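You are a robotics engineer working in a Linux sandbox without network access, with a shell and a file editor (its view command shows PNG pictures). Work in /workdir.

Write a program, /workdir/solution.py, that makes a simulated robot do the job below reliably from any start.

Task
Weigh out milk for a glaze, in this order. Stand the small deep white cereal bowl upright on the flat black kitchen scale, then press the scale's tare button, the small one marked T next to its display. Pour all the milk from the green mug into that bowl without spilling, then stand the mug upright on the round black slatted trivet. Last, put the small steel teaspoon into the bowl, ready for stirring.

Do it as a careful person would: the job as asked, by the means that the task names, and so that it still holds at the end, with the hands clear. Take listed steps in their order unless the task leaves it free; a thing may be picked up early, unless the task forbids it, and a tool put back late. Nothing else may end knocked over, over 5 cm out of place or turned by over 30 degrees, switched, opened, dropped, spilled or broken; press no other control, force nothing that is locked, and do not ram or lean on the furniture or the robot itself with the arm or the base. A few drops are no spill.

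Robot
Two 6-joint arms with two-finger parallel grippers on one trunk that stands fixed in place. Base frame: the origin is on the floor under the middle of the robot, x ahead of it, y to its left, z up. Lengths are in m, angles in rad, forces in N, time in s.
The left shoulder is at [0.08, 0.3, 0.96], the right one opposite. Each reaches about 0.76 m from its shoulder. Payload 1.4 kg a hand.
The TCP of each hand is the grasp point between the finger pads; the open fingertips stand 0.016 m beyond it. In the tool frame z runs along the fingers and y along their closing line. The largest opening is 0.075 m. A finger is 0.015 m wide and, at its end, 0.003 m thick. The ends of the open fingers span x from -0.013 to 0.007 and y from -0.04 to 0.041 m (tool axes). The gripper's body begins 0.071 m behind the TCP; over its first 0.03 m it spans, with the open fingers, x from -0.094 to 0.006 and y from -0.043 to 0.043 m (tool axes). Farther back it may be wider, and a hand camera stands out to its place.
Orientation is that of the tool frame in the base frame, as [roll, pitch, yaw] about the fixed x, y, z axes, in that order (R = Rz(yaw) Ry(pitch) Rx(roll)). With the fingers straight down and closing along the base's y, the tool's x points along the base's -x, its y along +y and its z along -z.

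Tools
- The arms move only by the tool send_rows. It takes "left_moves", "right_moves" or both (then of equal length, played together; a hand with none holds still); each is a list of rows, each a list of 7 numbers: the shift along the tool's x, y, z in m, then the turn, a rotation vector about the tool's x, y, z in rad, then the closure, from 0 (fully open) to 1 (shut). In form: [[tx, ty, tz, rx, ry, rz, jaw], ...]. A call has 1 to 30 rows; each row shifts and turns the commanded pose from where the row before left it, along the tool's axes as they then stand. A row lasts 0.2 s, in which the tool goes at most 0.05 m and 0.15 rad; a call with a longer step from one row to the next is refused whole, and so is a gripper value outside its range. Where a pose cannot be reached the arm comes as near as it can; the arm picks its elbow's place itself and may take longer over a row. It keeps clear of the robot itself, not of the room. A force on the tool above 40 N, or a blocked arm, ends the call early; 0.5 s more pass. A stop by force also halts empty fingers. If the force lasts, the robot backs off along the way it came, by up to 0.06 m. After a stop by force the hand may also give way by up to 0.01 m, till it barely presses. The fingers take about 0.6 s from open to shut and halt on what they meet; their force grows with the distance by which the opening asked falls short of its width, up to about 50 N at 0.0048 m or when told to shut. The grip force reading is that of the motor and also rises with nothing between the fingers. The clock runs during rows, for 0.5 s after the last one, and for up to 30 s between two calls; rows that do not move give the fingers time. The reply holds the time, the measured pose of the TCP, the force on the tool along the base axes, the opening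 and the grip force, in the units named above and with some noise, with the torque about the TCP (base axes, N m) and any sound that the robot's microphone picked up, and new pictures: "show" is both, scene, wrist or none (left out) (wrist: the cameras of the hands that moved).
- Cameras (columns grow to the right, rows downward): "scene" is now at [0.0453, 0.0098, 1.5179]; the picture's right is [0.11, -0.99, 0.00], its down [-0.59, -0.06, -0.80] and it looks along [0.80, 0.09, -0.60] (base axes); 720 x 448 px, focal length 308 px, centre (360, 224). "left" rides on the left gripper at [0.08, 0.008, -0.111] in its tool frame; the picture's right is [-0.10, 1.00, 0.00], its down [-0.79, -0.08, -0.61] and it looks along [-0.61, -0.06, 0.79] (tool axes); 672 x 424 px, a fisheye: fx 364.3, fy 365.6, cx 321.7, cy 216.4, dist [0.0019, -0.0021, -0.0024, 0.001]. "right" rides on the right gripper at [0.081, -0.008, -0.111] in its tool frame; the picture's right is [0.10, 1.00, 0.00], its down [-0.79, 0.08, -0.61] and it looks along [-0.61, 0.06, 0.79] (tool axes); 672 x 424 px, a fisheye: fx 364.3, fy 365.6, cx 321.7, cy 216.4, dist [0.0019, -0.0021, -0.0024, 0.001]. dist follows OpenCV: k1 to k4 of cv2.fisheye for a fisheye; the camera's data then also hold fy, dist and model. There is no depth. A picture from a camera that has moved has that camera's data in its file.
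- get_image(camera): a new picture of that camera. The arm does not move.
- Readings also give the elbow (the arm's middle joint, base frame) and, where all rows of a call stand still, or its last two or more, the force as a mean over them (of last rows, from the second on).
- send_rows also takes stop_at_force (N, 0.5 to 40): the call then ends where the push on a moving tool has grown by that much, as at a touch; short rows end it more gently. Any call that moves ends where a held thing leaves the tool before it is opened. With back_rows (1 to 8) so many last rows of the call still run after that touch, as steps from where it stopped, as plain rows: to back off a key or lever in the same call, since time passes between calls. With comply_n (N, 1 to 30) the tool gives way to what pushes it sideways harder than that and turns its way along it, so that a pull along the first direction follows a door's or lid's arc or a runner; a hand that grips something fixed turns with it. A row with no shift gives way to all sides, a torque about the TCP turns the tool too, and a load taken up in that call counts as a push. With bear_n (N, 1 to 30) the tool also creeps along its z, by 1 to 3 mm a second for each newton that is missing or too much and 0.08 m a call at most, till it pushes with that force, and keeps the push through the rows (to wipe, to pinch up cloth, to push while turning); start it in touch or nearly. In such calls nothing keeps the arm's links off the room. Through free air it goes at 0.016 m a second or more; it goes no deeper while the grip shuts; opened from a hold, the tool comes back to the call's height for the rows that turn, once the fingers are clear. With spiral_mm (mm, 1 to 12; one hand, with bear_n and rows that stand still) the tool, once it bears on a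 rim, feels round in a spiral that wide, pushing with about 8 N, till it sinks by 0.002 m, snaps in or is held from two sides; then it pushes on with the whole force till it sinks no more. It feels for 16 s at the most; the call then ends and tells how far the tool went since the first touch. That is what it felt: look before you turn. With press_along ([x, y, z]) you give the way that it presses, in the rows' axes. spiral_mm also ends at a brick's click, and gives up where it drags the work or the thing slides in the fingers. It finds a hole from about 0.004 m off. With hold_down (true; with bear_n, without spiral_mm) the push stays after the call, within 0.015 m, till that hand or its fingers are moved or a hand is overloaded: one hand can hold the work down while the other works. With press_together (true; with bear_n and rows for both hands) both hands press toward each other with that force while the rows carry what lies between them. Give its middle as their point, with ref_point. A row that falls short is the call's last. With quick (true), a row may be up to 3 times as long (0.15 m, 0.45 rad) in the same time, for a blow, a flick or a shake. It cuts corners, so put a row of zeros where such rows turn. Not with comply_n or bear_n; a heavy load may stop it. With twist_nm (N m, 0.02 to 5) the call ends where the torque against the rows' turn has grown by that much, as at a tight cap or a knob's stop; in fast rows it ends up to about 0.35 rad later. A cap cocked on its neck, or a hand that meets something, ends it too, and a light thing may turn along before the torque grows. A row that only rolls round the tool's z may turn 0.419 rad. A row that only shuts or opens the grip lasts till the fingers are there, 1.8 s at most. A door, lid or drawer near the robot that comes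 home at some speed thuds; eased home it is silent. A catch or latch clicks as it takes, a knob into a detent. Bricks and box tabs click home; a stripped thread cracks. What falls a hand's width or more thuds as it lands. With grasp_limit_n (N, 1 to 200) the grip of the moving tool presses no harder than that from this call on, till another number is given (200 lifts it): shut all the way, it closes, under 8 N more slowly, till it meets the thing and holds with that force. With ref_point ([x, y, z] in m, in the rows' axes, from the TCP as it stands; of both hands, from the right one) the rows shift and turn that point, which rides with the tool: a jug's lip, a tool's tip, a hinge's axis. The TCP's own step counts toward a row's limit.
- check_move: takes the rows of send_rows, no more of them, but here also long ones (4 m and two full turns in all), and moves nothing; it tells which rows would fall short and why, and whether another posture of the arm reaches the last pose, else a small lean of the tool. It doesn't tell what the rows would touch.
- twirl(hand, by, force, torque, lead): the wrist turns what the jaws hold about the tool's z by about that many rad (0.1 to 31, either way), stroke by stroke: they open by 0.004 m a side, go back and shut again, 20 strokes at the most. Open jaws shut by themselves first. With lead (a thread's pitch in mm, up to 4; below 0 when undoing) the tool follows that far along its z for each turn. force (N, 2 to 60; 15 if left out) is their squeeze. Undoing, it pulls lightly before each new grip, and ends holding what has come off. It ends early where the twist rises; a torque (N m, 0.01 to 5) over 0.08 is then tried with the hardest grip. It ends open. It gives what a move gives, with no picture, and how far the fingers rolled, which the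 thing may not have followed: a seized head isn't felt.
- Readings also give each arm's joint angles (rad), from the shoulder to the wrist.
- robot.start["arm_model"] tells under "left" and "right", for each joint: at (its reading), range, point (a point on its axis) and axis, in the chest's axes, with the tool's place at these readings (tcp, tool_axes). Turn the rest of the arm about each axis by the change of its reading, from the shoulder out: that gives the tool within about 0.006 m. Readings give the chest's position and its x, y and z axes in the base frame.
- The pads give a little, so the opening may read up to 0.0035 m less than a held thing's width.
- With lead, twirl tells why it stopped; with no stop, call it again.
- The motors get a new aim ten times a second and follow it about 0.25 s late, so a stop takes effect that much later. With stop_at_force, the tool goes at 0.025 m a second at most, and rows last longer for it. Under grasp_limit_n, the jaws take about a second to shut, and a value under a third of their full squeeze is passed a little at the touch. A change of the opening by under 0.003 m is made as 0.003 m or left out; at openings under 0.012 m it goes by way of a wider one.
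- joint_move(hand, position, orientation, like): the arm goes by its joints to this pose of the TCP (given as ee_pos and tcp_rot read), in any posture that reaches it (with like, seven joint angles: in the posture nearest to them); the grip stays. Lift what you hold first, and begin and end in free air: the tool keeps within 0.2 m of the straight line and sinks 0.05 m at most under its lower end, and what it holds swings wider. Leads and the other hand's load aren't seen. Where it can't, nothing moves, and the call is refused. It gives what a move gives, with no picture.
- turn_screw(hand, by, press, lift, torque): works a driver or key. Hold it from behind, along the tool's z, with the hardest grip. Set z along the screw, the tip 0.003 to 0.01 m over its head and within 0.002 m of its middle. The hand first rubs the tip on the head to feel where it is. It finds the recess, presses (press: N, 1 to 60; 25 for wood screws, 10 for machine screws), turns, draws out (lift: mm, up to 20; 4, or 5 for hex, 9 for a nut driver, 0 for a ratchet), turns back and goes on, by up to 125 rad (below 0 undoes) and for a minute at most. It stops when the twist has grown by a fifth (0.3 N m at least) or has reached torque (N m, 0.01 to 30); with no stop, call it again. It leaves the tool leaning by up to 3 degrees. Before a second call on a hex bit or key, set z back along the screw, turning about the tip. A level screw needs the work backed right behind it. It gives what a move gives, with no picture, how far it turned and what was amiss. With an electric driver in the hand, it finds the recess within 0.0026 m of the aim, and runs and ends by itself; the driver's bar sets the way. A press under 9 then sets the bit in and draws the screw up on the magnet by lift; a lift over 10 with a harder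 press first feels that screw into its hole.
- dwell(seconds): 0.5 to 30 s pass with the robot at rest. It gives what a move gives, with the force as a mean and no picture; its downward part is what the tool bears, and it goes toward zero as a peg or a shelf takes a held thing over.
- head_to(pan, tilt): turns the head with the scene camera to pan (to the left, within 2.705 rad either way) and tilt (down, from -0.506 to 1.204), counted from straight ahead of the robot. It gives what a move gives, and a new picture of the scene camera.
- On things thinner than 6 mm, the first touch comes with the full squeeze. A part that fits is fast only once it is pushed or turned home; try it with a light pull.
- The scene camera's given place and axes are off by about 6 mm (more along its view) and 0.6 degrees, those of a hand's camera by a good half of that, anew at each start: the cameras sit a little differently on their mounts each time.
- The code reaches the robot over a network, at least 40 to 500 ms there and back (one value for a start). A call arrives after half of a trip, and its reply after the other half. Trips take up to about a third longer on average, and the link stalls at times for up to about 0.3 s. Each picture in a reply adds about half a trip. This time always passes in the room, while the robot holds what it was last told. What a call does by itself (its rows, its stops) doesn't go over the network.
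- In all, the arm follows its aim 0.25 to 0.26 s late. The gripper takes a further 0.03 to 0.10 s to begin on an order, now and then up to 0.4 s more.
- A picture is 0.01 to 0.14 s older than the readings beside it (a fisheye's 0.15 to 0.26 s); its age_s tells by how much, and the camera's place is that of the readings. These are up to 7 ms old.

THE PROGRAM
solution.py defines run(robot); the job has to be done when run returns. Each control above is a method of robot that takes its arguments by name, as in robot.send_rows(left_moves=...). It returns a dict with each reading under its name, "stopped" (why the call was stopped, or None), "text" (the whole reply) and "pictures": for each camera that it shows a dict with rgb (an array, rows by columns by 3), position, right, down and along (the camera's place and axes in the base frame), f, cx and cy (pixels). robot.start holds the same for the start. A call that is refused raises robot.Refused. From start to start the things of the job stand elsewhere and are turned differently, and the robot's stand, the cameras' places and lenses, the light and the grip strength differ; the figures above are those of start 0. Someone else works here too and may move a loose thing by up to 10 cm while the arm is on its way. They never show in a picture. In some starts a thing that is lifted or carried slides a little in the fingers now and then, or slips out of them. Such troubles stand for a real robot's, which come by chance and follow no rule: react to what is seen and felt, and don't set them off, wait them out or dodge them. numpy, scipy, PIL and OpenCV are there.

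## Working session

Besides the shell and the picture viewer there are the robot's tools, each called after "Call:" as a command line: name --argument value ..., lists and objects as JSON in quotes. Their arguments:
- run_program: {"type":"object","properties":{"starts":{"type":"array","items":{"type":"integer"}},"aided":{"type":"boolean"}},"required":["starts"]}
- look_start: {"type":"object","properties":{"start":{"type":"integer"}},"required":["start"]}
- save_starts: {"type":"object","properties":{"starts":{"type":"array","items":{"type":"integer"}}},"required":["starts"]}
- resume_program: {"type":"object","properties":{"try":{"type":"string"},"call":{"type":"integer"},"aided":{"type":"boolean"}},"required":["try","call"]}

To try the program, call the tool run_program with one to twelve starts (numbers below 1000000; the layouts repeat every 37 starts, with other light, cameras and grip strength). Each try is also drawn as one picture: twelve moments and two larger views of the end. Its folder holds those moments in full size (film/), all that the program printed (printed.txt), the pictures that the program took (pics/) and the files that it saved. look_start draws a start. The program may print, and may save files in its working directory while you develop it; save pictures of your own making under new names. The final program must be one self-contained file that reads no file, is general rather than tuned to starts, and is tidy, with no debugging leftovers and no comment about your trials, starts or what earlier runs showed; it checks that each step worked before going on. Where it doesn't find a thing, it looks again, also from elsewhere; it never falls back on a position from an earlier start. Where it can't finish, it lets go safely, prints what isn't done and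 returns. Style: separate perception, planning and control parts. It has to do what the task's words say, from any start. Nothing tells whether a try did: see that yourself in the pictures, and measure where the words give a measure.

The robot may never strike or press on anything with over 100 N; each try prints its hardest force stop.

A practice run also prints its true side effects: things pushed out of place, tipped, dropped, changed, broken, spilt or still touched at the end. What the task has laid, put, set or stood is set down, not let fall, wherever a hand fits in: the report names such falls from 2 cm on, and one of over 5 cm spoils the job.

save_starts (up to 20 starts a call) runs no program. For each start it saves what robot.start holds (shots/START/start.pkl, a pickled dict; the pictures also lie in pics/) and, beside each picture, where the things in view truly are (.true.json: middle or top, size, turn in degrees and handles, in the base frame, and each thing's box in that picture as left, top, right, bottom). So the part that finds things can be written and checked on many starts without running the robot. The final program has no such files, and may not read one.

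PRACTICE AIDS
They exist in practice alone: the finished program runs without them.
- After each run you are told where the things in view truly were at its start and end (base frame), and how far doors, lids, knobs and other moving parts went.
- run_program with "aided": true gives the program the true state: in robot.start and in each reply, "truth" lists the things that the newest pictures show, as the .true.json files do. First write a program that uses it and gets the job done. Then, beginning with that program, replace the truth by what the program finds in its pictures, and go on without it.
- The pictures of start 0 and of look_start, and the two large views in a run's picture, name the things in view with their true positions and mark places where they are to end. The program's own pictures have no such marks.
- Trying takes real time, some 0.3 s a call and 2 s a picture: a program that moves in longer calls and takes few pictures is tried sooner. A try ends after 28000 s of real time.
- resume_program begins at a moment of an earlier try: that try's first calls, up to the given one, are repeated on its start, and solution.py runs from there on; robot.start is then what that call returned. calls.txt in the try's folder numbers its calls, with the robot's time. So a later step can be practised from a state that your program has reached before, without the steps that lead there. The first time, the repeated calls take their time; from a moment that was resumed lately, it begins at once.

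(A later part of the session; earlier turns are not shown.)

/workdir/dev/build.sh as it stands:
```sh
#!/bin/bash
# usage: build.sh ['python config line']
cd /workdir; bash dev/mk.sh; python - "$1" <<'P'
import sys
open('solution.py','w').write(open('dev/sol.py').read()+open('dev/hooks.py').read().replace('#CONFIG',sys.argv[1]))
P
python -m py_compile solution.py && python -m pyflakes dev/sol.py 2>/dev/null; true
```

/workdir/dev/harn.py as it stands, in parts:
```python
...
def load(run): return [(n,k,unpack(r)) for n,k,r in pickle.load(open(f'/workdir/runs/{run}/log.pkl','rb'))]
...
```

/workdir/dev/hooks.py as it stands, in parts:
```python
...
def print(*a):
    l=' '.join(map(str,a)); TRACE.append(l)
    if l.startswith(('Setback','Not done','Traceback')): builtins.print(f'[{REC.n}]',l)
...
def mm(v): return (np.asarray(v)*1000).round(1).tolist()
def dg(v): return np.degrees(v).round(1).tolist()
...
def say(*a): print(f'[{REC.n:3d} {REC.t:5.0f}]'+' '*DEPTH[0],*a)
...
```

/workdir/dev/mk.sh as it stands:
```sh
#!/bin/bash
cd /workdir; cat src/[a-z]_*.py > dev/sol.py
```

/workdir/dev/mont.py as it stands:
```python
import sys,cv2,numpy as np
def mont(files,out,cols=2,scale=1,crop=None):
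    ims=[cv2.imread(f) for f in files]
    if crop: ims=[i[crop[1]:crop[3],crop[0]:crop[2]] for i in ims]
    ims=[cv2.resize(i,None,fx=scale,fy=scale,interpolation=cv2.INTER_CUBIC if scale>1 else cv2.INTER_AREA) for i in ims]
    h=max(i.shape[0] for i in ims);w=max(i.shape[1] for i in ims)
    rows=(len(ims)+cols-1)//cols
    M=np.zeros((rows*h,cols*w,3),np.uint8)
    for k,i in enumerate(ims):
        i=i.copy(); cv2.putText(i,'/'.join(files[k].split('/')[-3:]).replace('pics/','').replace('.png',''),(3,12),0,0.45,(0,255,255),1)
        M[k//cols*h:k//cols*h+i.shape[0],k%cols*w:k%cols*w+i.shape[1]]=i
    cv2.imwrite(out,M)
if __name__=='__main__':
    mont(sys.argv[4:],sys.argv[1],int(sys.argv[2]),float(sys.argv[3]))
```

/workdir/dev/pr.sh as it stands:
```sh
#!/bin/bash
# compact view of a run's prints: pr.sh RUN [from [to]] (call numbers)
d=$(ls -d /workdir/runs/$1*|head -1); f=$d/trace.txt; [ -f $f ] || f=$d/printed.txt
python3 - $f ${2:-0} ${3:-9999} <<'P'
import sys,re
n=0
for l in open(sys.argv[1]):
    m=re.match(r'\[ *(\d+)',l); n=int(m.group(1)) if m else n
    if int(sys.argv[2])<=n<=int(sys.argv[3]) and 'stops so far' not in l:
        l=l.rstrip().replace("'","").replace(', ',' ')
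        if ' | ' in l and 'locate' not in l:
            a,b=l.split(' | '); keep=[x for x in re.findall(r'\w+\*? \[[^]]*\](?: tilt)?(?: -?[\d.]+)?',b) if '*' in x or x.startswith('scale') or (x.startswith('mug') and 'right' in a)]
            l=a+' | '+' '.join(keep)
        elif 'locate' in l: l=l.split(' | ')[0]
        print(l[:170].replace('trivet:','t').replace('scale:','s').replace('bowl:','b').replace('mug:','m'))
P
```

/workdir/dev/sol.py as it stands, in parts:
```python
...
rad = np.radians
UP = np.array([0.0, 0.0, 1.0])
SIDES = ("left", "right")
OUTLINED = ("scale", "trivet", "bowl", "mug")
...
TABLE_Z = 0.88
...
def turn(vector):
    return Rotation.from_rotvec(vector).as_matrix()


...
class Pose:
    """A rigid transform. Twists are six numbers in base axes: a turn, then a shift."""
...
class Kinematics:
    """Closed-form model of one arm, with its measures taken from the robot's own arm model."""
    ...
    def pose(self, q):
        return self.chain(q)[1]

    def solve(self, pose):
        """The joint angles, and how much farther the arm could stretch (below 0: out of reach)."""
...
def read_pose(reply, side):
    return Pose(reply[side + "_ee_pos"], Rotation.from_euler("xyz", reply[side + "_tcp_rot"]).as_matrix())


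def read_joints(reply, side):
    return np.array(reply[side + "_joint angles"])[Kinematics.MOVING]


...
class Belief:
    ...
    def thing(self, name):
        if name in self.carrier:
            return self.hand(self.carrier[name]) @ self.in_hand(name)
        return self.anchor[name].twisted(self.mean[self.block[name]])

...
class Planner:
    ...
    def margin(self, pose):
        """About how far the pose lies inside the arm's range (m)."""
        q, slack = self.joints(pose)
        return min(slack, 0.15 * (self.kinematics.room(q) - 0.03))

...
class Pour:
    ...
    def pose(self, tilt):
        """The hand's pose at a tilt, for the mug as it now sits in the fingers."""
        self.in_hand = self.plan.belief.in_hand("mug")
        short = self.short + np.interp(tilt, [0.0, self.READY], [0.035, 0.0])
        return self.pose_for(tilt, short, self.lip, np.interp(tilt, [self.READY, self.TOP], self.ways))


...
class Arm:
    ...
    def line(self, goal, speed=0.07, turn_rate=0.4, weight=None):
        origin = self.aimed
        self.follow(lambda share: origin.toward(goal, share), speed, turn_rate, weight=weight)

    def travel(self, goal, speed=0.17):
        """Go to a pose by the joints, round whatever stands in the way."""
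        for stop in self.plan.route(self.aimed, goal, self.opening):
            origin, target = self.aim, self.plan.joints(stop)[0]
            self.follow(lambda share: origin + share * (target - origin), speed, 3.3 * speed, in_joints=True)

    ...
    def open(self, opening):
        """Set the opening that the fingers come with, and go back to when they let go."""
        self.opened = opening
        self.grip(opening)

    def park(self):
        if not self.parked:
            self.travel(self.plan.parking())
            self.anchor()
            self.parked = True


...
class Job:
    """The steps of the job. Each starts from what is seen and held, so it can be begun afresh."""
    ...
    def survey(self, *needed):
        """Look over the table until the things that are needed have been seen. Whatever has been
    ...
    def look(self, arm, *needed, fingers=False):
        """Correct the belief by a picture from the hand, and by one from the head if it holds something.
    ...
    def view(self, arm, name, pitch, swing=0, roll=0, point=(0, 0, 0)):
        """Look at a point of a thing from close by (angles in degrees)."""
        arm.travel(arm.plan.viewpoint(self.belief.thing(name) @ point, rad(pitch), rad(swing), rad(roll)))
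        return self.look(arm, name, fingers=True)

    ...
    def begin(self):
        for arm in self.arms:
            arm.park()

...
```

```bash
cd /workdir; dev/pr.sh 036_start32 105 145 | cut -c1-170; cat dev/t_j.py; cd dev; python t_j.py 036_start32 left 110 134
```

```text
[106   186] survey mug trivet
[107   188]  scene {s 0.83 t 1.0 b 0.94 m 0.6} | scale [-1.0 -23.0] -1.8
[107   188] ===== lay_spoon
[107   188] take_spoon
[107   188]  survey spoon bowl
[108   189]   scene {s 0.82 t 1.0 b 0.94 m 0.6} | scale [-1.1 -23.0] -1.8
[108   189]   locate spoon True [557.4 198.6 880.0] -89.0 0.25
[108   189]  plan_spoon_grasp pitch 70.0 (0.0s)
[110   193]  left {s 1.0} hand [-0.6 0.8 0.1] 0.1 | scale [-0.7 -23.4] -1.8
[110   193]  locate spoon True [557.7 197.9 880.0] -89.5 0.24
[110   193]  plan_spoon_grasp pitch 70.0 (0.0s)
[125   213]  lift left spoon 0.0
[125   213]   tip in spoon frame [-10.3 -2.0 4.2] force [-10.6 2.4 9.9] 0
[126   215]   grip 0.0 -> 6.5
[127   217]   lag left [7.0 -1.3 -21.0] [0.6 1.2 1.9 -3.8 1.5 0.4] lead [0.6 2.6 -0.3 -2.5 1.8 0.6]
[127   217]   true (7 0.885)
[127   217]   -> opening 6.5 weight 0.0
[127   217] plan_spoon_rest pitch 30.0 slope 39.6 (0.6s)
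[128   219] lag left [27.6 0.2 -12.6] [0.5 0.6 1.6 -8.7 1.5 0.5] lead [0.4 0.6 -0.4 -1.8 1.4 0.4]
[131   226] left {b 0.84} hand [-0.4 0.2 -1.5] 0.2 | scale [-0.7 -23.4] -1.8 spoon* [-2.1 -13.0 -4.5] tilt 70.7
[132   226] scene {s 0.84 t 1.0 b 0.95 m 0.6} | scale [-0.8 -23.4] -1.8 spoon* [-2.2 -13.1 -4.5] tilt 70.7
[135   230] left {b 0.98} hand [-0.2 -0.1 -1.0] 0.0 | scale [-0.9 -23.2] -1.8 spoon* [-3.1 -12.4 -5.2] tilt 70.7
[136   230] scene {s 0.8 t 1.0 b 0.94 m 0.64} | scale [-1.0 -23.3] -1.8 spoon* [-3.2 -12.5 -5.2] tilt 70.7
[139   237] view left bowl 50 -20 70
[141   242]  left {s 1.0 b 1.0 m 0.73} hand [-0.2 -0.3 0.4] 0.0 | scale [-0.9 -23.3] -1.8
[141   242] steel_in_bowl 0.03678073751066452 (0.0s)
[143   248] cpu 12
from harn import *
import sys,glob
L=pickle.load(open(glob.glob(f'/workdir/runs/{sys.argv[1]}*')[0]+'/log.pkl','rb')); side=sys.argv[2]
K=Kinematics(L[0][2],side); print('straight',dg(K.straight),dg(K.limits).tolist(),K.upper,K.fore,K.link,K.wrist,K.base,K.offset)
cmd=read_pose(L[0][2],side)
for i,(n,k,r) in enumerate(L):
    if n=='joint_move' and k['hand']==side: cmd=Pose(k['position'],Rotation.from_euler('xyz',k['orientation']).as_matrix())
    for row in k.get(side+'_moves',[]): cmd=cmd@Pose(row[:3],turn(row[3:6]))
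    if int(sys.argv[3])<=i<=int(sys.argv[4]) and n=='send_rows' and side+'_moves' in k:
        q,s=K.solve(cmd); print(i,len(k[side+'_moves']),r['t'],'cmd',dg(q),'slack',mm(s),'read-cmd',dg(read_joints(r,side)-q),mm(read_pose(r,side).p-cmd.p),r[side+'_wrist_force'],r['stopped'] and 'STOP')
    if r.get('stopped'): cmd=read_pose(r,side)
straight 13.7 [[-148.0, 173.0], [-88.0, 118.0], [2.0, 175.0], [-88.0, 88.0], [2.0, 178.0], [-118.0, 118.0]] 0.26402276417006165 0.2522939158996903 0.07399275999999999 [-0.04400734  0.         -0.16623367] [0.0599 0.2999 0.96  ] 0.019990497742677648
111 2 195.0 cmd [ 0.9 60.4 30.8 87.4 69.6 94.6] slack 5.7 read-cmd [-0.2  0.  -0.7  0.5  0.3 -0.5] [0.2 2.9 2.5] [-7.2, 0.4, -1.0] None
112 6 196.8 cmd [-3.8 58.7 39.3 83.2 69.7 88.6] slack 12.8 read-cmd [ 0.2  0.   0.8 -0.4  0.1  0.6] [-1.2 -2.1 -4.1] [-3.9, -0.7, -0.9] None
113 3 198.2 cmd [-4.  58.6 37.6 84.3 69.8 88.4] slack 11.2 read-cmd [ 0.2  0.4 -0.9  0.6 -0.   0.1] [ 0.3 -2.1  0.9] [7.0, 0.4, 1.3] None
114 3 199.4 cmd [-3.9 59.4 39.4 83.2 70.4 89.3] slack 12.9 read-cmd [ 0.1 -0.5 -0.1  0.3 -0.3 -0.4] [-0.5 -1.7  4.9] [-4.2, -0.1, 0.0] None
115 7 201.4 cmd [-3.9 57.9 44.5 78.7 70.3 89.2] slack 18.5 read-cmd [ 0.2 -0.1 -1.1  1.3 -0.3  0.1] [-0.9 -2.8  5.5] [12.5, 3.4, 4.9] None
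116 2 202.4 cmd [-3.9 57.9 44.5 78.7 70.3 89.2] slack 18.5 read-cmd [ 0.1 -0.1 -1.1  1.3 -0.3 -0. ] [-0.9 -1.5  5.5] [7.6, 1.9, 3.6] None
117 3 203.7 cmd [-3.8 59.4 44.9 77.9 70.2 89.1] slack 19.0 read-cmd [-0.1 -1.6 -0.9  1.6 -1.   0. ] [-0.3 -1.4 19.3] [-6.3, -0.1, 3.7] None
118 3 204.9 cmd [-3.3 59.9 44.8 77.6 71.  89. ] slack 18.8 read-cmd [-0.6 -2.2 -0.7  2.  -1.6  0.1] [-0.9  0.3 23.6] [0.1, 1.1, 6.9] None
119 3 206.1 cmd [-3.1 60.5 43.3 77.5 71.7 88.9] slack 17.1 read-cmd [-0.6 -2.4  0.   2.5 -2.2  0. ] [-5.   0.2 23.8] [2.8, 2.8, 7.8] None
120 3 207.3 cmd [-3.  60.8 43.9 76.9 72.1 88.9] slack 17.8 read-cmd [-0.8 -2.6 -0.6  3.  -2.6 -0.2] [-4.4  0.3 28.8] [-1.0, 2.4, 9.3] None
121 2 208.5 cmd [-3.  60.8 43.9 76.9 72.1 88.9] slack 17.8 read-cmd [-0.8 -2.6 -0.7  3.6 -2.5 -0.4] [-6.3  0.2 28.8] [-2.4, 2.3, 7.9] None
122 3 209.7 cmd [-2.9 61.  44.1 75.9 72.5 89.4] slack 18.0 read-cmd [-0.9 -2.9 -0.7  4.3 -2.9 -0.8] [-8.9  0.3 31.9] [-4.8, 2.6, 8.0] None
123 3 210.9 cmd [-2.8 61.4 44.  75.3 72.8 89.7] slack 17.8 read-cmd [-1.  -3.4 -0.4  4.8 -3.1 -0.9] [-11.3   0.3  35. ] [-5.7, 3.2, 9.1] None
124 3 212.1 cmd [-2.7 61.8 43.6 74.6 73.1 89.9] slack 17.4 read-cmd [-1.1 -3.6 -0.5  5.7 -3.1 -1. ] [-14.1   0.3  37.3] [-0.2, 3.5, 11.4] None
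125 3 213.4 cmd [-2.7 62.  44.  73.7 73.  90. ] slack 17.8 read-cmd [-1.  -3.6 -1.2  6.9 -3.  -1. ] [-15.5   0.3  40.2] [-10.6, 2.4, 9.9] None
126 2 214.6 cmd [-2.7 62.  44.  73.7 73.  90. ] slack 17.8 read-cmd [-0.7 -3.8 -0.6  3.3 -3.5 -0.9] [-3.9 -2.7 40.5] [-3.0, 2.6, 9.4] None
127 9 217.0 cmd [-3.1 63.6 30.1 87.4 71.7 89.5] slack 5.3 read-cmd [ 0.  -1.4  2.3 -1.3 -0.3 -0.2] [-0.7 -0.6  2.4] [-6.7, -0.1, -1.6] None
128 4 219.1 cmd [-3.3 57.2 29.3 87.4 71.3 89.3] slack 4.7 read-cmd [ 0.1 -0.   2.  -0.9  0.1  0.1] [-1.8 -0.5 -8.4] [5.5, 0.6, 0.5] None
129 23 224.5 cmd [ 8.2 44.1 29.  46.4 83.4 51.1] slack 4.6 read-cmd [-0.1  0.1  2.2 -0.1 -0.1  0.1] [  0.2   0.2 -16.8] [0.0, 0.2, -1.2] None
130 6 226.3 cmd [ 8.2 56.1 29.8 35.8 83.4 51.2] slack 5.1 read-cmd [-0.1 -1.6  1.8 -0.4 -0.1  0.1] [-3.2  1.6  6.3] [5.4, -1.3, 2.8] None
133 7 228.7 cmd [ 8.2 49.8 49.7 21.  83.4 51.4] slack 25.2 read-cmd [-0.   0.6  0.4  0.4  0.  -0.1] [ -1.3   0.3 -10.3] [7.4, -0.4, 1.4] None
134 3 229.9 cmd [ 8.1 49.9 48.1 21.  82.6 51.8] slack 23.1 read-cmd [ 0.   0.6  1.5  0.2  0.3 -0.4] [ -2.9   1.2 -18.7] [-7.6, 1.4, -4.6] None
```

```bash
cd /workdir/dev; cat t_sp4.py; python t_sp4.py 033 036 2>&1 | cut -c1-190
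```

```text
from harn import *
import sys,glob,re,os
for d in sorted(glob.glob('/workdir/runs/*')):
    if len(sys.argv)>1 and not any(os.path.basename(d).startswith(a) for a in sys.argv[1:]): continue
    f=d+'/trace.txt' if os.path.exists(d+'/trace.txt') else d+'/printed.txt'
    if not os.path.exists(f) or not os.path.exists(d+'/log.pkl'): continue
    txt=open(f).read(); ns=[int(x) for x in re.findall(r'\[ *(\d+) +\d+\] +lift left spoon',txt)]
    if not ns: continue
    L=pickle.load(open(d+'/log.pkl','rb')); off=int(re.search(r'\[ *(\d+)',txt).group(1))
    for n in ns:
        print(os.path.basename(d),n)
        for i in range(n-5,n+4):
            if i-off>=len(L): break
            nm,k,r=L[i-off]; s={t['name']:t for t in r.get('truth') or []}.get('teaspoon')
            if 'left_ee_pos' not in r: continue
            H=read_pose(r,'left')
            print('  ',i,nm[:4],len(k.get('left_moves',[])),mm(H.p).astype(int),'yz',dg(H.R[2,1]),mm(r['left_opening']),int(r['left_finger_force']),np.round(r['left_wrist_force']).astype(int),s and f"{s['centre']} {s['yaw']} tilt {s['tilt']} foot {s['foot_top_z']}")
033_start14 179
   174 send 2 [488 163 898] yz 4.1 31.7 0 [-3  3  1] [0.491, 0.18, 0.887] 90.0 tilt 0 foot [0.88, 0.894]
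   175 send 3 [488 162 897] yz 4.4 31.7 0 [0 1 3] [0.491, 0.18, 0.887] 90.0 tilt 0 foot [0.88, 0.894]
   176 send 3 [489 162 898] yz 4.4 31.7 0 [-1  2  3] [0.491, 0.18, 0.887] 90.0 tilt 0 foot [0.88, 0.894]
   177 send 2 [489 162 898] yz 4.9 21.8 17 [ 4 -3  3] [0.491, 0.18, 0.887] 90.0 tilt 0 foot [0.88, 0.894]
   178 send 3 [488 162 898] yz 4.8 19.7 5 [ 4 -4  3] [0.491, 0.18, 0.887] 90.0 tilt 0 foot [0.88, 0.894]
   179 send 3 [487 161 898] yz 3.9 18.5 0 [-7  6  0] [0.491, 0.18, 0.887] 90.0 tilt 0 foot [0.88, 0.894]
   180 send 2 [483 162 899] yz 2.6 1.8 51 [-2  0  2] [0.481, 0.18, 0.891] 96.0 tilt 89 foot [0.87, 0.912]
   181 send 9 [496 152 925] yz 5.5 1.8 51 [1 0 1] [0.496, 0.17, 0.916] 96.0 tilt 86 foot [0.898, 0.934]
   182 send 4 [524 135 959] yz 14.5 1.8 51 [-9  6 -3] [0.524, 0.153, 0.949] 96.0 tilt 78 foot [0.93, 0.968]
033_start2 173
   168 send 3 [537 104 901] yz 19.8 32.5 0 [ 2 -1  0] [0.54, 0.13, 0.887] 90.0 tilt 0 foot [0.88, 0.894]
   169 send 2 [532 106 894] yz 18.5 18.5 0 [ 4 -4  2] [0.54, 0.13, 0.887] 90.0 tilt 0 foot [0.88, 0.894]
   170 send 3 [533 106 895] yz 18.5 18.5 0 [-8  5  0] [0.54, 0.13, 0.887] 90.0 tilt 0 foot [0.88, 0.894]
   171 send 3 [534 106 894] yz 18.6 18.5 1 [ 8 -8  4] [0.54, 0.13, 0.887] 90.0 tilt 0 foot [0.88, 0.894]
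   172 send 3 [533 105 894] yz 18.5 18.7 1 [-11   7  -2] [0.54, 0.13, 0.887] 90.0 tilt 0 foot [0.88, 0.894]
   173 send 3 [534 105 895] yz 18.1 18.7 2 [ 6 -8  1] [0.54, 0.13, 0.887] 90.0 tilt 0 foot [0.88, 0.894]
   174 send 2 [529 104 897] yz 17.6 6.7 51 [ 3 -5  2] [0.532, 0.129, 0.888] 87.0 tilt 15 foot [0.876, 0.899]
   175 send 9 [537 106 937] yz 21.8 6.5 51 [ 0  0 -2] [0.541, 0.131, 0.926] 88.0 tilt 20 foot [0.911, 0.942]
   176 send 4 [521 117 976] yz 21.5 6.5 51 [ 6 -5  1] [0.525, 0.142, 0.966] 88.0 tilt 19 foot [0.951, 0.981]
033_start30 160
   155 send 3 [495 196 896] yz 1.1 31.9 0 [ 2 -1  2] [0.495, 0.209, 0.887] 86.0 tilt 0 foot [0.88, 0.894]
   156 send 2 [490 196 897] yz 0.2 18.3 1 [-1  1  1] [0.495, 0.209, 0.887] 86.0 tilt 0 foot [0.88, 0.894]
   157 send 3 [490 198 897] yz -0.3 18.3 1 [ 2 -1  1] [0.495, 0.209, 0.887] 86.0 tilt 0 foot [0.88, 0.894]
   158 send 3 [490 197 897] yz 0.1 18.3 1 [-3  1  1] [0.495, 0.209, 0.887] 86.0 tilt 0 foot [0.88, 0.894]
   159 send 3 [491 197 897] yz -0.2 18.3 1 [-12   6   0] [0.495, 0.209, 0.887] 86.0 tilt 0 foot [0.88, 0.894]
   160 send 3 [491 197 897] yz -0.2 18.3 2 [-2  0  4] [0.495, 0.209, 0.887] 86.0 tilt 0 foot [0.88, 0.894]
   161 send 2 [508 190 897] yz 4.8 2.0 54 [-4  2  2] [0.511, 0.201, 0.891] 77.0 tilt 95 foot [0.872, 0.911]
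   162 send 9 [507 188 926] yz 3.5 2.0 53 [-4  1 -2] [0.51, 0.198, 0.919] 76.0 tilt 94 foot [0.901, 0.937]
   163 send 20 [ 642  113 1137] yz 39.0 2.0 54 [ 6 -2  3] [0.647, 0.117, 1.136] 57.0 tilt 143 foot [1.091, 1.18]
036_start1 181
   176 send 3 [561 242 899] yz 12.9 31.8 0 [-9  4  1] [0.56, 0.261, 0.887] 99.0 tilt 0 foot [0.88, 0.894]
   177 send 3 [561 242 900] yz 13.6 31.8 0 [0 0 5] [0.56, 0.261, 0.887] 99.0 tilt 0 foot [0.88, 0.894]
   178 send 2 [562 241 898] yz 13.9 17.8 0 [-4  2  3] [0.56, 0.261, 0.887] 99.0 tilt 0 foot [0.88, 0.894]
   179 send 3 [562 242 898] yz 13.9 17.8 0 [ 6 -2  6] [0.56, 0.261, 0.887] 99.0 tilt 0 foot [0.88, 0.894]
   180 send 3 [562 242 897] yz 13.9 17.6 0 [-6  2  4] [0.56, 0.261, 0.887] 99.0 tilt 0 foot [0.88, 0.894]
   181 send 3 [562 242 897] yz 13.5 17.6 0 [-11   3   3] [0.56, 0.261, 0.887] 99.0 tilt 0 foot [0.88, 0.894]
   182 send 2 [561 241 896] yz 13.1 6.0 56 [-1  0  5] [0.562, 0.261, 0.887] 99.0 tilt 5 foot [0.879, 0.895]
   183 send 9 [555 239 910] yz 11.1 6.0 57 [ 6 -2  1] [0.555, 0.258, 0.899] 99.0 tilt 8 foot [0.889, 0.909]
   184 send 20 [ 634   68 1139] yz 37.3 6.0 57 [ 8 -4  4] [0.65, 0.073, 1.117] 59.0 tilt 63 foot [1.056, 1.178]
036_start3 141
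   136 send 2 [531 254 894] yz 2.3 31.7 0 [ 0 -1  2] [0.538, 0.241, 0.887] -69.0 tilt 0 foot [0.88, 0.894]
   137 send 3 [532 254 893] yz 2.6 31.7 0 [2 0 4] [0.538, 0.241, 0.887] -69.0 tilt 0 foot [0.88, 0.894]
   138 send 3 [532 254 893] yz 2.7 31.7 0 [4 1 4] [0.538, 0.241, 0.887] -69.0 tilt 0 foot [0.88, 0.894]
   139 send 2 [532 254 893] yz 2.6 17.9 0 [2 1 4] [0.538, 0.241, 0.887] -69.0 tilt 0 foot [0.88, 0.894]
   140 send 3 [532 253 893] yz 2.5 17.9 0 [-3  0  3] [0.538, 0.241, 0.887] -69.0 tilt 0 foot [0.88, 0.894]
   141 send 3 [532 253 893] yz 2.5 17.9 0 [-2 -1  4] [0.538, 0.241, 0.887] -69.0 tilt 0 foot [0.88, 0.894]
   142 send 2 [532 254 893] yz 2.6 6.1 50 [-2  0  5] [0.537, 0.241, 0.887] -69.0 tilt 1 foot [0.88, 0.894]
   143 send 9 [531 256 922] yz 3.1 6.1 51 [-1  0 -4] [0.536, 0.244, 0.915] -69.0 tilt 2 foot [0.905, 0.924]
   144 send 4 [532 256 958] yz 3.1 6.1 51 [-2  0 -2] [0.536, 0.244, 0.951] -69.0 tilt 2 foot [0.942, 0.961]
036_start32 125
   120 send 3 [555 233 894] yz 1.0 32.4 0 [-1  2  9] [0.556, 0.215, 0.887] -87.0 tilt 0 foot [0.88, 0.894]
   121 send 2 [553 233 894] yz 1.4 18.7 1 [-2  2  8] [0.556, 0.215, 0.887] -87.0 tilt 0 foot [0.88, 0.894]
   122 send 3 [553 233 894] yz 1.3 18.7 1 [-5  3  8] [0.556, 0.215, 0.887] -87.0 tilt 0 foot [0.88, 0.894]
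   123 send 3 [553 233 894] yz 1.3 18.7 1 [-6  3  9] [0.556, 0.215, 0.887] -87.0 tilt 0 foot [0.88, 0.894]
   124 send 3 [554 233 894] yz 1.4 19.0 2 [ 0  4 11] [0.556, 0.215, 0.887] -87.0 tilt 0 foot [0.88, 0.894]
   125 send 3 [554 233 894] yz 1.5 19.0 2 [-11   2  10] [0.556, 0.215, 0.887] -87.0 tilt 0 foot [0.88, 0.894]
   126 send 2 [566 230 894] yz -1.7 6.5 50 [-3  3  9] [0.567, 0.211, 0.888] -87.0 tilt 10 foot [0.878, 0.897]
   127 send 9 [563 232 905] yz 0.6 6.5 50 [-7  0 -2] [0.564, 0.215, 0.895] -87.0 tilt 7 foot [0.885, 0.906]
   128 send 4 [568 233 953] yz -5.3 6.5 50 [6 1 0] [0.569, 0.215, 0.943] -87.0 tilt 13 foot [0.931, 0.956]
```

```bash
cd /workdir; cat > dev/p_touch.py <<'E'
def do(self):
    self.begin(); self.survey(*OUTLINED,"spoon"); arm=self.left; B=self.belief
    self.view(arm,"scale",60); self.view(arm,"bowl",65,-15,-50)
    sp=B.thing("spoon"); spot=np.array([0.545,0.15,TABLE_Z])
    arm.open(0.01)
    for lean in (20,10,0,-10,30,20):
        R=turn(UP*rad(-90))@turn([0,-rad(lean),0])@np.diag([1,-1,-1])
        at=lambda h:Pose(spot+h*UP-R@[0.002,0,0.0175],R)
        say('margin',mm(arm.plan.margin(at(0.02))))
        arm.line(at(0.03),speed=0.06) if lean!=20 else arm.travel(at(0.03))
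        self.look(arm,fingers=True)
        arm.line(at(0.012),speed=0.02)
        o=[]
        for h in (0.008,0.004,0.0,-0.004,-0.008,-0.014,-0.022):
            arm.line(at(h),speed=0.015); P=arm.pose
            o.append((mm(h),mm((P@[0.002,0,0.0175])[2]-TABLE_Z),round(self.link.reply['left_wrist_force'][2])))
        say('LEAN',lean,'true',dg(np.arcsin(arm.pose.R[2,0])),dg(np.arcsin(arm.pose.R[2,1])),o)
        arm.line(at(0.03),speed=0.03)
    arm.park()
Job.do=do
E
dev/build.sh "$(cat dev/p_touch.py)"
```

```text
(no output)
```

Call:
run_program --starts '[2]' --aided true

```text
start 2: the program ran to its end; ended at 152 s after 79 calls; force stops 0; side effects: teaspoon on the floor; teaspoon was dropped, not set down; teaspoon was let fall 85 cm into its place; picture: runs/037_start2/film.png
truly, at the start (base frame, m): cereal bowl middle [0.665, 0.329, 0.914], turned -3.0 degrees; kitchen scale middle [0.68, 0.05, 0.889], turned -90.0 degrees; kitchen scale tare button middle [0.594, -0.005, 0.899], slid to -0.0 (shut 0.0, open 0.002); mug middle [0.816, -0.16, 0.927], turned -28.0 degrees; trivet middle [0.611, -0.323, 0.889], turned -13.0 degrees; teaspoon middle [0.54, 0.13, 0.887], turned 90.0 degrees
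truly, at the end (base frame, m): cereal bowl middle [0.665, 0.329, 0.914], turned -3.0 degrees; kitchen scale middle [0.68, 0.05, 0.889], turned -90.0 degrees; kitchen scale tare button middle [0.594, -0.005, 0.899], slid to -0.0 (shut 0.0, open 0.002); mug middle [0.816, -0.16, 0.927], turned -28.0 degrees; trivet middle [0.611, -0.323, 0.889], turned -13.0 degrees; teaspoon middle [0.479, 0.237, 0.007], turned 104.0 degrees
truly, parts that move: kitchen scale tare button slides from 0 (shut) to 2 (open) mm: -0 at the start, -0 to -0 on the way, -0 at the end; cutlery drawer slides from 0 (shut) to 400 (open) mm: 0 at the start, 0 to 0 on the way, 0 at the end
[ 79   152] cpu 6
```

```bash
cd /workdir; grep -E "LEAN|margin" runs/037_start2/trace.txt; sed -i 's/spot=np.array(\[0.545,0.15,TABLE_Z\])/spot=np.array([0.555,0.29,TABLE_Z])/' dev/p_touch.py; dev/build.sh "$(cat dev/p_touch.py)"
```

```text
[ 11    25] margin 22.7
[ 21    43] LEAN 20 true 23.4 -2.7 [(8.0, 14.4, 4), (4.0, 14.4, 7), (0.0, 13.9, 6), (-4.0, 13.6, 4), (-8.0, 13.3, 8), (-14.0, 12.5, 9), (-22.0, 3.6, 7)]
[ 22    46] margin 11.4
[ 32    62] LEAN 10 true 10.9 -1.3 [(8.0, 5.0, -1), (4.0, 3.0, 2), (0.0, 2.7, 5), (-4.0, 2.4, 4), (-8.0, 2.2, 6), (-14.0, 2.0, 7), (-22.0, 1.5, 8)]
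[ 33    65] margin -15.2
[ 43    82] LEAN 0 true 0.3 -1.1 [(8.0, 4.5, 0), (4.0, 1.2, 1), (0.0, 1.1, 2), (-4.0, 0.9, 4), (-8.0, 0.4, 5), (-14.0, 0.2, 5), (-22.0, -0.3, 7)]
[ 44    85] margin -37.5
[ 54   104] LEAN -10 true -8.5 -5.6 [(8.0, 2.3, 1), (4.0, 2.9, -2), (0.0, 1.4, -1), (-4.0, 1.4, 5), (-8.0, 0.9, -1), (-14.0, 0.4, 4), (-22.0, 0.1, 6)]
[ 55   108] margin 29.7
[ 65   125] LEAN 30 true 33.6 -0.2 [(8.0, 5.7, 1), (4.0, 5.5, 4), (0.0, 5.6, 6), (-4.0, 5.3, 5), (-8.0, 5.0, 6), (-14.0, 4.7, 7), (-22.0, 4.2, 9)]
[ 66   128] margin 21.7
[ 76   144] LEAN 20 true 22.2 -0.2 [(8.0, 4.6, 4), (4.0, 4.1, 6), (0.0, 4.0, 6), (-4.0, 3.7, 6), (-8.0, 3.1, 3), (-14.0, 2.8, 9), (-22.0, 2.6, 11)]
```

Call:
run_program --starts '[2]' --aided true

```text
start 2: the program ran to its end; ended at 92 s after 49 calls; force stops 1, the hardest at 40 N; side effects: none; picture: runs/038_start2/film.png
truly, at the start (base frame, m): cereal bowl middle [0.665, 0.329, 0.914], turned -3.0 degrees; kitchen scale middle [0.68, 0.05, 0.889], turned -90.0 degrees; kitchen scale tare button middle [0.594, -0.005, 0.899], slid to -0.0 (shut 0.0, open 0.002); mug middle [0.816, -0.16, 0.927], turned -28.0 degrees; trivet middle [0.611, -0.323, 0.889], turned -13.0 degrees; teaspoon middle [0.54, 0.13, 0.887], turned 90.0 degrees
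truly, at the end (base frame, m): cereal bowl middle [0.667, 0.329, 0.914], turned -3.0 degrees; kitchen scale middle [0.68, 0.05, 0.889], turned -90.0 degrees; kitchen scale tare button middle [0.594, -0.005, 0.899], slid to -0.0 (shut 0.0, open 0.002); mug middle [0.816, -0.16, 0.927], turned -28.0 degrees; trivet middle [0.611, -0.323, 0.889], turned -13.0 degrees; teaspoon middle [0.54, 0.13, 0.887], turned 90.0 degrees; cutlery drawer middle [0.781, 0.049, 0.725], slid to 0.0 (shut 0.0, open 0.4); tongs middle [0.946, 0.284, 0.895], turned 2.0 degrees; wooden spoon middle [0.95, 0.355, 0.888], turned -2.0 degrees
truly, parts that move: kitchen scale tare button slides from 0 (shut) to 2 (open) mm: -0 at the start, -0 to -0 on the way, -0 at the end; cutlery drawer slides from 0 (shut) to 400 (open) mm: 0 at the start, 0 to 0 on the way, 0 at the end
[49] Traceback (most recent call last):
  File "solution.py", line 2052, in run
    try: job.do()
         ~~~~~~^^
  File "solution.py", line 2032, in do
    arm.line(at(h),speed=0.015); P=arm.pose
    ~~~~~~~~^^^^^^^^^^^^^^^^^^^
  File "solution.py", line 1405, in line
    self.follow(lambda share: origin.toward(goal, share), speed, turn_rate, weight=weight)
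    ~~~~~~~~~~~^^^^^^^^^^^^^^^^^^^^^^^^^^^^^^^^^^^^^^^^^^^^^^^^^^^^^^^^^^^^^^^^^^^^^^^^^^^
  File "solution.py", line 1987, in follow
    _follow(self,*a,**k); e=self.aimed.twist_to(self.pose)
    ~~~~~~~^^^^^^^^^^^^^
  File "solution.py", line 1401, in follow
    self.send(self.rows_through(path, weight) + self.rows_through(landing))
    ~~~~~~~~~^^^^^^^^^^^^^^^^^^^^^^^^^^^^^^^^^^^^^^^^^^^^^^^^^^^^^^^^^^^^^^
  File "solution.py", line 1380, in send
    self.link.call("send_rows", **{self.side + "_moves": rows[first:first + 30]}, **options)
    ~~~~~~~~~~~~~~^^^^^^^^^^^^^^^^^^^^^^^^^^^^^^^^^^^^^^^^^^^^^^^^^^^^^^^^^^^^^^^^^^^^^^^^^^
  File "solution.py", line 1291, in call
    raise Setback(f"{tool} was stopped: {reply['stopped']}")
<run_path>.Setback: send_rows was stopped: stopped in row 2 (left hand): the force on the tool passed its limit at 40 N (the readings are from after the stop); the commanded pose is now the measured one

[ 49    92] cpu 4
```

```bash
cd /workdir; grep -E "LEAN|margin" runs/038_start2/trace.txt
```

```text
[ 11    24] margin -29.0
[ 21    43] LEAN 20 true 21.3 -2.1 [(8.0, 7.6, 0), (4.0, 6.1, 1), (0.0, 6.0, 2), (-4.0, 5.8, -2), (-8.0, 5.9, 3), (-14.0, 5.7, 5), (-22.0, 5.5, 7)]
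[ 22    46] margin -16.6
[ 32    62] LEAN 10 true 10.0 -1.7 [(8.0, 4.3, 2), (4.0, 5.1, -1), (0.0, 3.8, 2), (-4.0, 3.8, 3), (-8.0, 3.5, 4), (-14.0, 3.1, 7), (-22.0, 2.6, 9)]
[ 33    65] margin -13.1
[ 43    81] LEAN 0 true 0.4 -1.2 [(8.0, 1.0, 0), (4.0, 1.6, 1), (0.0, 1.0, 2), (-4.0, 0.7, 2), (-8.0, 0.5, 3), (-14.0, 0.1, 5), (-22.0, -0.4, 8)]
[ 44    84] margin -21.3
```

```bash
cd /workdir/dev; cat > t_bias.py <<'E'
from harn import *
import sys,glob
R=[]
for d in sorted(glob.glob('/workdir/runs/03[36]*')):
    L=pickle.load(open(d+'/log.pkl','rb'))
    for side in SIDES:
        K=Kinematics(L[0][2],side); cmd=read_pose(L[0][2],side); rs=[]
        for i,(n,k,r) in enumerate(L):
            if n=='joint_move' and k['hand']==side: cmd=Pose(k['position'],Rotation.from_euler('xyz',k['orientation']).as_matrix())
            for row in k.get(side+'_moves',[]): cmd=cmd@Pose(row[:3],turn(row[3:6]))
            if r.get('stopped'): break
            if n=='send_rows' and len(k.get(side+'_moves',[]))==3 and r[side+'_opening']>0.017 and r[side+'_ee_pos'][2]>0.905:
                q,s=K.solve(cmd); rs.append(np.degrees(np.abs(read_joints(r,side)-q)))
        if rs: print(d[-11:],side,len(rs),np.max(rs,0).round(1),np.median(rs,0).round(1))
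E
python t_bias.py
```

```text
033_start14 left 5 [0.3 1.2 1.4 1.2 0.6 0.5] [0.2 0.6 0.4 0.4 0.4 0.4]
033_start14 right 13 [0.5 1.5 1.3 1.3 0.8 0.4] [0.2 0.9 0.2 0.5 0.4 0.2]
/033_start2 left 3 [0.1 0.6 0.4 0.7 0.4 0.5] [0.1 0.5 0.3 0.3 0.2 0.3]
/033_start2 right 18 [0.3 1.5 1.9 1.6 0.5 0.7] [0.2 0.7 0.6 0.5 0.3 0.3]
033_start30 left 6 [0.3 0.9 0.7 0.8 0.4 0.3] [0.2 0.6 0.3 0.3 0.1 0.1]
033_start30 right 8 [0.4 0.8 0.7 0.5 0.5 0.4] [0.2 0.6 0.4 0.2 0.3 0.3]
033_start32 left 2 [0.2 0.7 0.3 0.3 0.6 0.3] [0.1 0.6 0.2 0.2 0.4 0.2]
033_start32 right 4 [0.3 1.  1.4 1.2 0.5 0.2] [0.2 0.8 0.5 0.6 0.3 0.2]
/036_start1 left 2 [0.2 0.8 0.6 0.8 0.3 0.1] [0.2 0.5 0.6 0.5 0.2 0.1]
/036_start1 right 11 [0.4 0.8 2.4 1.8 0.7 0.4] [0.2 0.5 0.3 0.2 0.4 0.1]
/036_start3 left 5 [0.3 1.2 1.  0.7 0.5 0.2] [0.2 0.9 0.7 0.3 0.4 0.2]
/036_start3 right 6 [0.4 1.2 1.4 1.  0.6 0.4] [0.2 0.5 0.4 0.3 0.4 0.2]
036_start32 left 4 [0.2 1.  0.9 0.6 0.6 0.4] [0.1 0.5 0.3 0.4 0.3 0.3]
036_start32 right 5 [0.2 1.  0.7 0.8 0.6 0.4] [0.1 0.5 0.3 0.1 0.3 0.2]
036_start36 left 1 [0.2 0.5 0.5 0.6 0.4 0.4] [0.2 0.5 0.5 0.6 0.4 0.4]
```

```bash
cd /workdir; ls shots/14 shots/14/pics; python - <<'E'
import json,glob,numpy as np
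for k in range(37):
    T={}
    for f in glob.glob(f'shots/{k}/pics/*.true.json'):
        d=json.load(open(f)); d=d if isinstance(d,list) else d.get('things',d)
        for t in d: T[t['name']]=t
    if k==14: print(T.keys(),T.get('cutlery drawer'))
    s=T.get('teaspoon'); d=T.get('cutlery drawer')
    print(k,s and (s['centre'],s['yaw']),d and (d['centre'],d.get('yaw'),d.get('size')))
E
```

```text
shots/14:
pics
start.pkl

shots/14/pics:
000_left.json
000_left.png
000_left.true.json
000_right.json
000_right.png
000_right.true.json
000_scene.json
000_scene.png
000_scene.true.json
0 ([0.551, 0.18, 0.887], 90.0) None
1 ([0.56, 0.261, 0.887], 99.0) ([0.731, 0.099, 0.725], None, None)
2 ([0.54, 0.13, 0.887], 90.0) None
3 ([0.538, 0.241, 0.887], -69.0) ([0.731, 0.099, 0.725], None, None)
4 ([0.507, 0.055, 0.887], -109.0) None
5 ([0.523, 0.107, 0.887], -77.0) None
6 ([0.555, 0.22, 0.887], 95.0) None
7 ([0.523, 0.307, 0.887], -115.0) None
8 ([0.514, 0.201, 0.887], 90.0) ([0.731, 0.049, 0.725], None, None)
9 ([0.54, 0.208, 0.887], 90.0) None
10 ([0.498, 0.18, 0.887], 90.0) None
11 ([0.511, 0.314, 0.887], -108.0) None
12 ([0.535, 0.197, 0.887], -68.0) ([0.731, 0.049, 0.725], None, None)
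13 ([0.527, 0.148, 0.887], 77.0) ([0.731, 0.099, 0.725], None, None)
dict_keys(['cereal bowl', 'kitchen scale', 'kitchen scale tare button', 'mug', 'trivet', 'teaspoon']) None
14 ([0.491, 0.18, 0.887], 90.0) None
15 ([0.49, 0.18, 0.887], 90.0) None
16 ([0.511, 0.245, 0.887], -72.0) None
17 ([0.554, 0.403, 0.887], -92.0) None
18 ([0.551, 0.124, 0.887], 76.0) ([0.731, 0.049, 0.725], None, None)
19 ([0.521, 0.236, 0.887], -97.0) None
20 ([0.503, 0.239, 0.887], -98.0) None
21 ([0.545, 0.207, 0.887], 89.0) None
22 ([0.496, 0.13, 0.887], 90.0) None
23 ([0.504, 0.108, 0.887], 94.0) None
24 ([0.506, 0.116, 0.887], -75.0) None
25 ([0.529, 0.155, 0.887], -82.0) ([0.731, 0.149, 0.725], None, None)
26 ([0.509, 0.18, 0.887], 90.0) None
27 ([0.493, 0.18, 0.887], 90.0) None
28 ([0.551, 0.139, 0.887], 93.0) None
29 ([0.552, 0.18, 0.887], 90.0) None
30 ([0.495, 0.209, 0.887], 86.0) None
31 ([0.493, 0.18, 0.887], 90.0) None
32 ([0.556, 0.215, 0.887], -87.0) None
33 ([0.559, 0.18, 0.887], 90.0) None
34 ([0.556, 0.18, 0.887], 90.0) None
35 ([0.512, 0.268, 0.887], -69.0) ([0.731, 0.099, 0.725], None, None)
36 ([0.611, 0.185, 0.887], -93.0) None
```

```bash
cd /workdir; grep -n "locate spoon" runs/033_start14/trace.txt runs/033_start30/trace.txt runs/036_start32/trace.txt runs/036_start3/trace.txt| cut -c1-120
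```

```text
runs/033_start14/trace.txt:9:[  5     9]  locate spoon True [476.1, 185.4, 880.0] 90.5 0.29 | scale [-15.2, 6.4] 0.5 bow
runs/033_start14/trace.txt:124:[154   322]   locate spoon True [492.0, 174.7, 880.0] 89.5 0.28 | scale [1.1, -7.6] -0.6 
runs/033_start14/trace.txt:127:[156   328]  locate spoon True [492.0, 174.3, 880.0] 90.0 0.20 | scale [1.4, -7.7] -0.6 b
runs/033_start14/trace.txt:130:[160   334]  locate spoon False  | 
runs/033_start14/trace.txt:141:[167   350]   locate spoon True [492.6, 175.3, 880.0] 89.5 0.28 | scale [1.5, -7.8] -0.6 
runs/033_start14/trace.txt:144:[169   356]  locate spoon True [492.9, 179.9, 880.0] 89.5 0.19 | scale [1.6, -7.8] -0.7 b
runs/033_start14/trace.txt:147:[172   361]  locate spoon True [491.9, 175.9, 880.0] 90.0 0.20 | scale [1.5, -7.7] -0.7 b
runs/033_start30/trace.txt:9:[  5     8]  locate spoon True [486.4, 218.8, 880.0] 86.5 0.27 | scale [-10.8, 7.6] 0.3 bow
runs/033_start30/trace.txt:115:[135   237]   locate spoon True [509.4, 196.3, 880.0] 85.5 0.27 | scale [12.3, -18.0] -1.
runs/033_start30/trace.txt:118:[137   243]  locate spoon True [509.1, 200.9, 880.0] 83.5 0.23 | scale [12.2, -17.7] -1.9
runs/033_start30/trace.txt:121:[140   247]  locate spoon False  | 
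runs/033_start30/trace.txt:132:[147   261]   locate spoon True [509.3, 197.1, 880.0] 85.0 0.28 | scale [12.2, -17.8] -1.
runs/033_start30/trace.txt:135:[149   266]  locate spoon True [509.4, 205.1, 880.0] 84.0 0.19 | scale [12.3, -17.8] -2.0
runs/033_start30/trace.txt:138:[152   270]  locate spoon True [508.2, 198.6, 880.0] 84.5 0.25 | scale [12.3, -17.8] -2.0
runs/036_start32/trace.txt:9:[  5     8]  locate spoon True [545.5, 212.9, 880.0] -87.0 0.24 | scale [-11.6, -3.9] -0.2 
runs/036_start32/trace.txt:95:[108   189]   locate spoon True [557.4, 198.6, 880.0] -89.0 0.25 | scale [-1.1, -23.0] -1.
runs/036_start32/trace.txt:98:[110   193]  locate spoon True [557.7, 197.9, 880.0] -89.5 0.24 | scale [-0.7, -23.4] -1.8
runs/036_start3/trace.txt:9:[  5     8]  locate spoon True [540.2, 227.3, 880.0] -69.5 0.24 | scale [1.0, -13.6] -1.0 bo
runs/036_start3/trace.txt:110:[129   244]   locate spoon True [547.5, 235.6, 880.0] -69.5 0.24 | scale [10.6, -5.3] -0.5
runs/036_start3/trace.txt:113:[131   249]  locate spoon True [550.0, 233.7, 880.0] -69.5 0.29 | scale [10.6, -5.3] -0.5 
```

```bash
cd /workdir; python dev/mont.py /tmp/m.png 2 0.9 runs/033_start14/ov_169.jpg runs/033_start30/ov_149.jpg runs/036_start32/ov_110.jpg runs/036_start3/ov_131.jpg
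```

```text
(no output)
```

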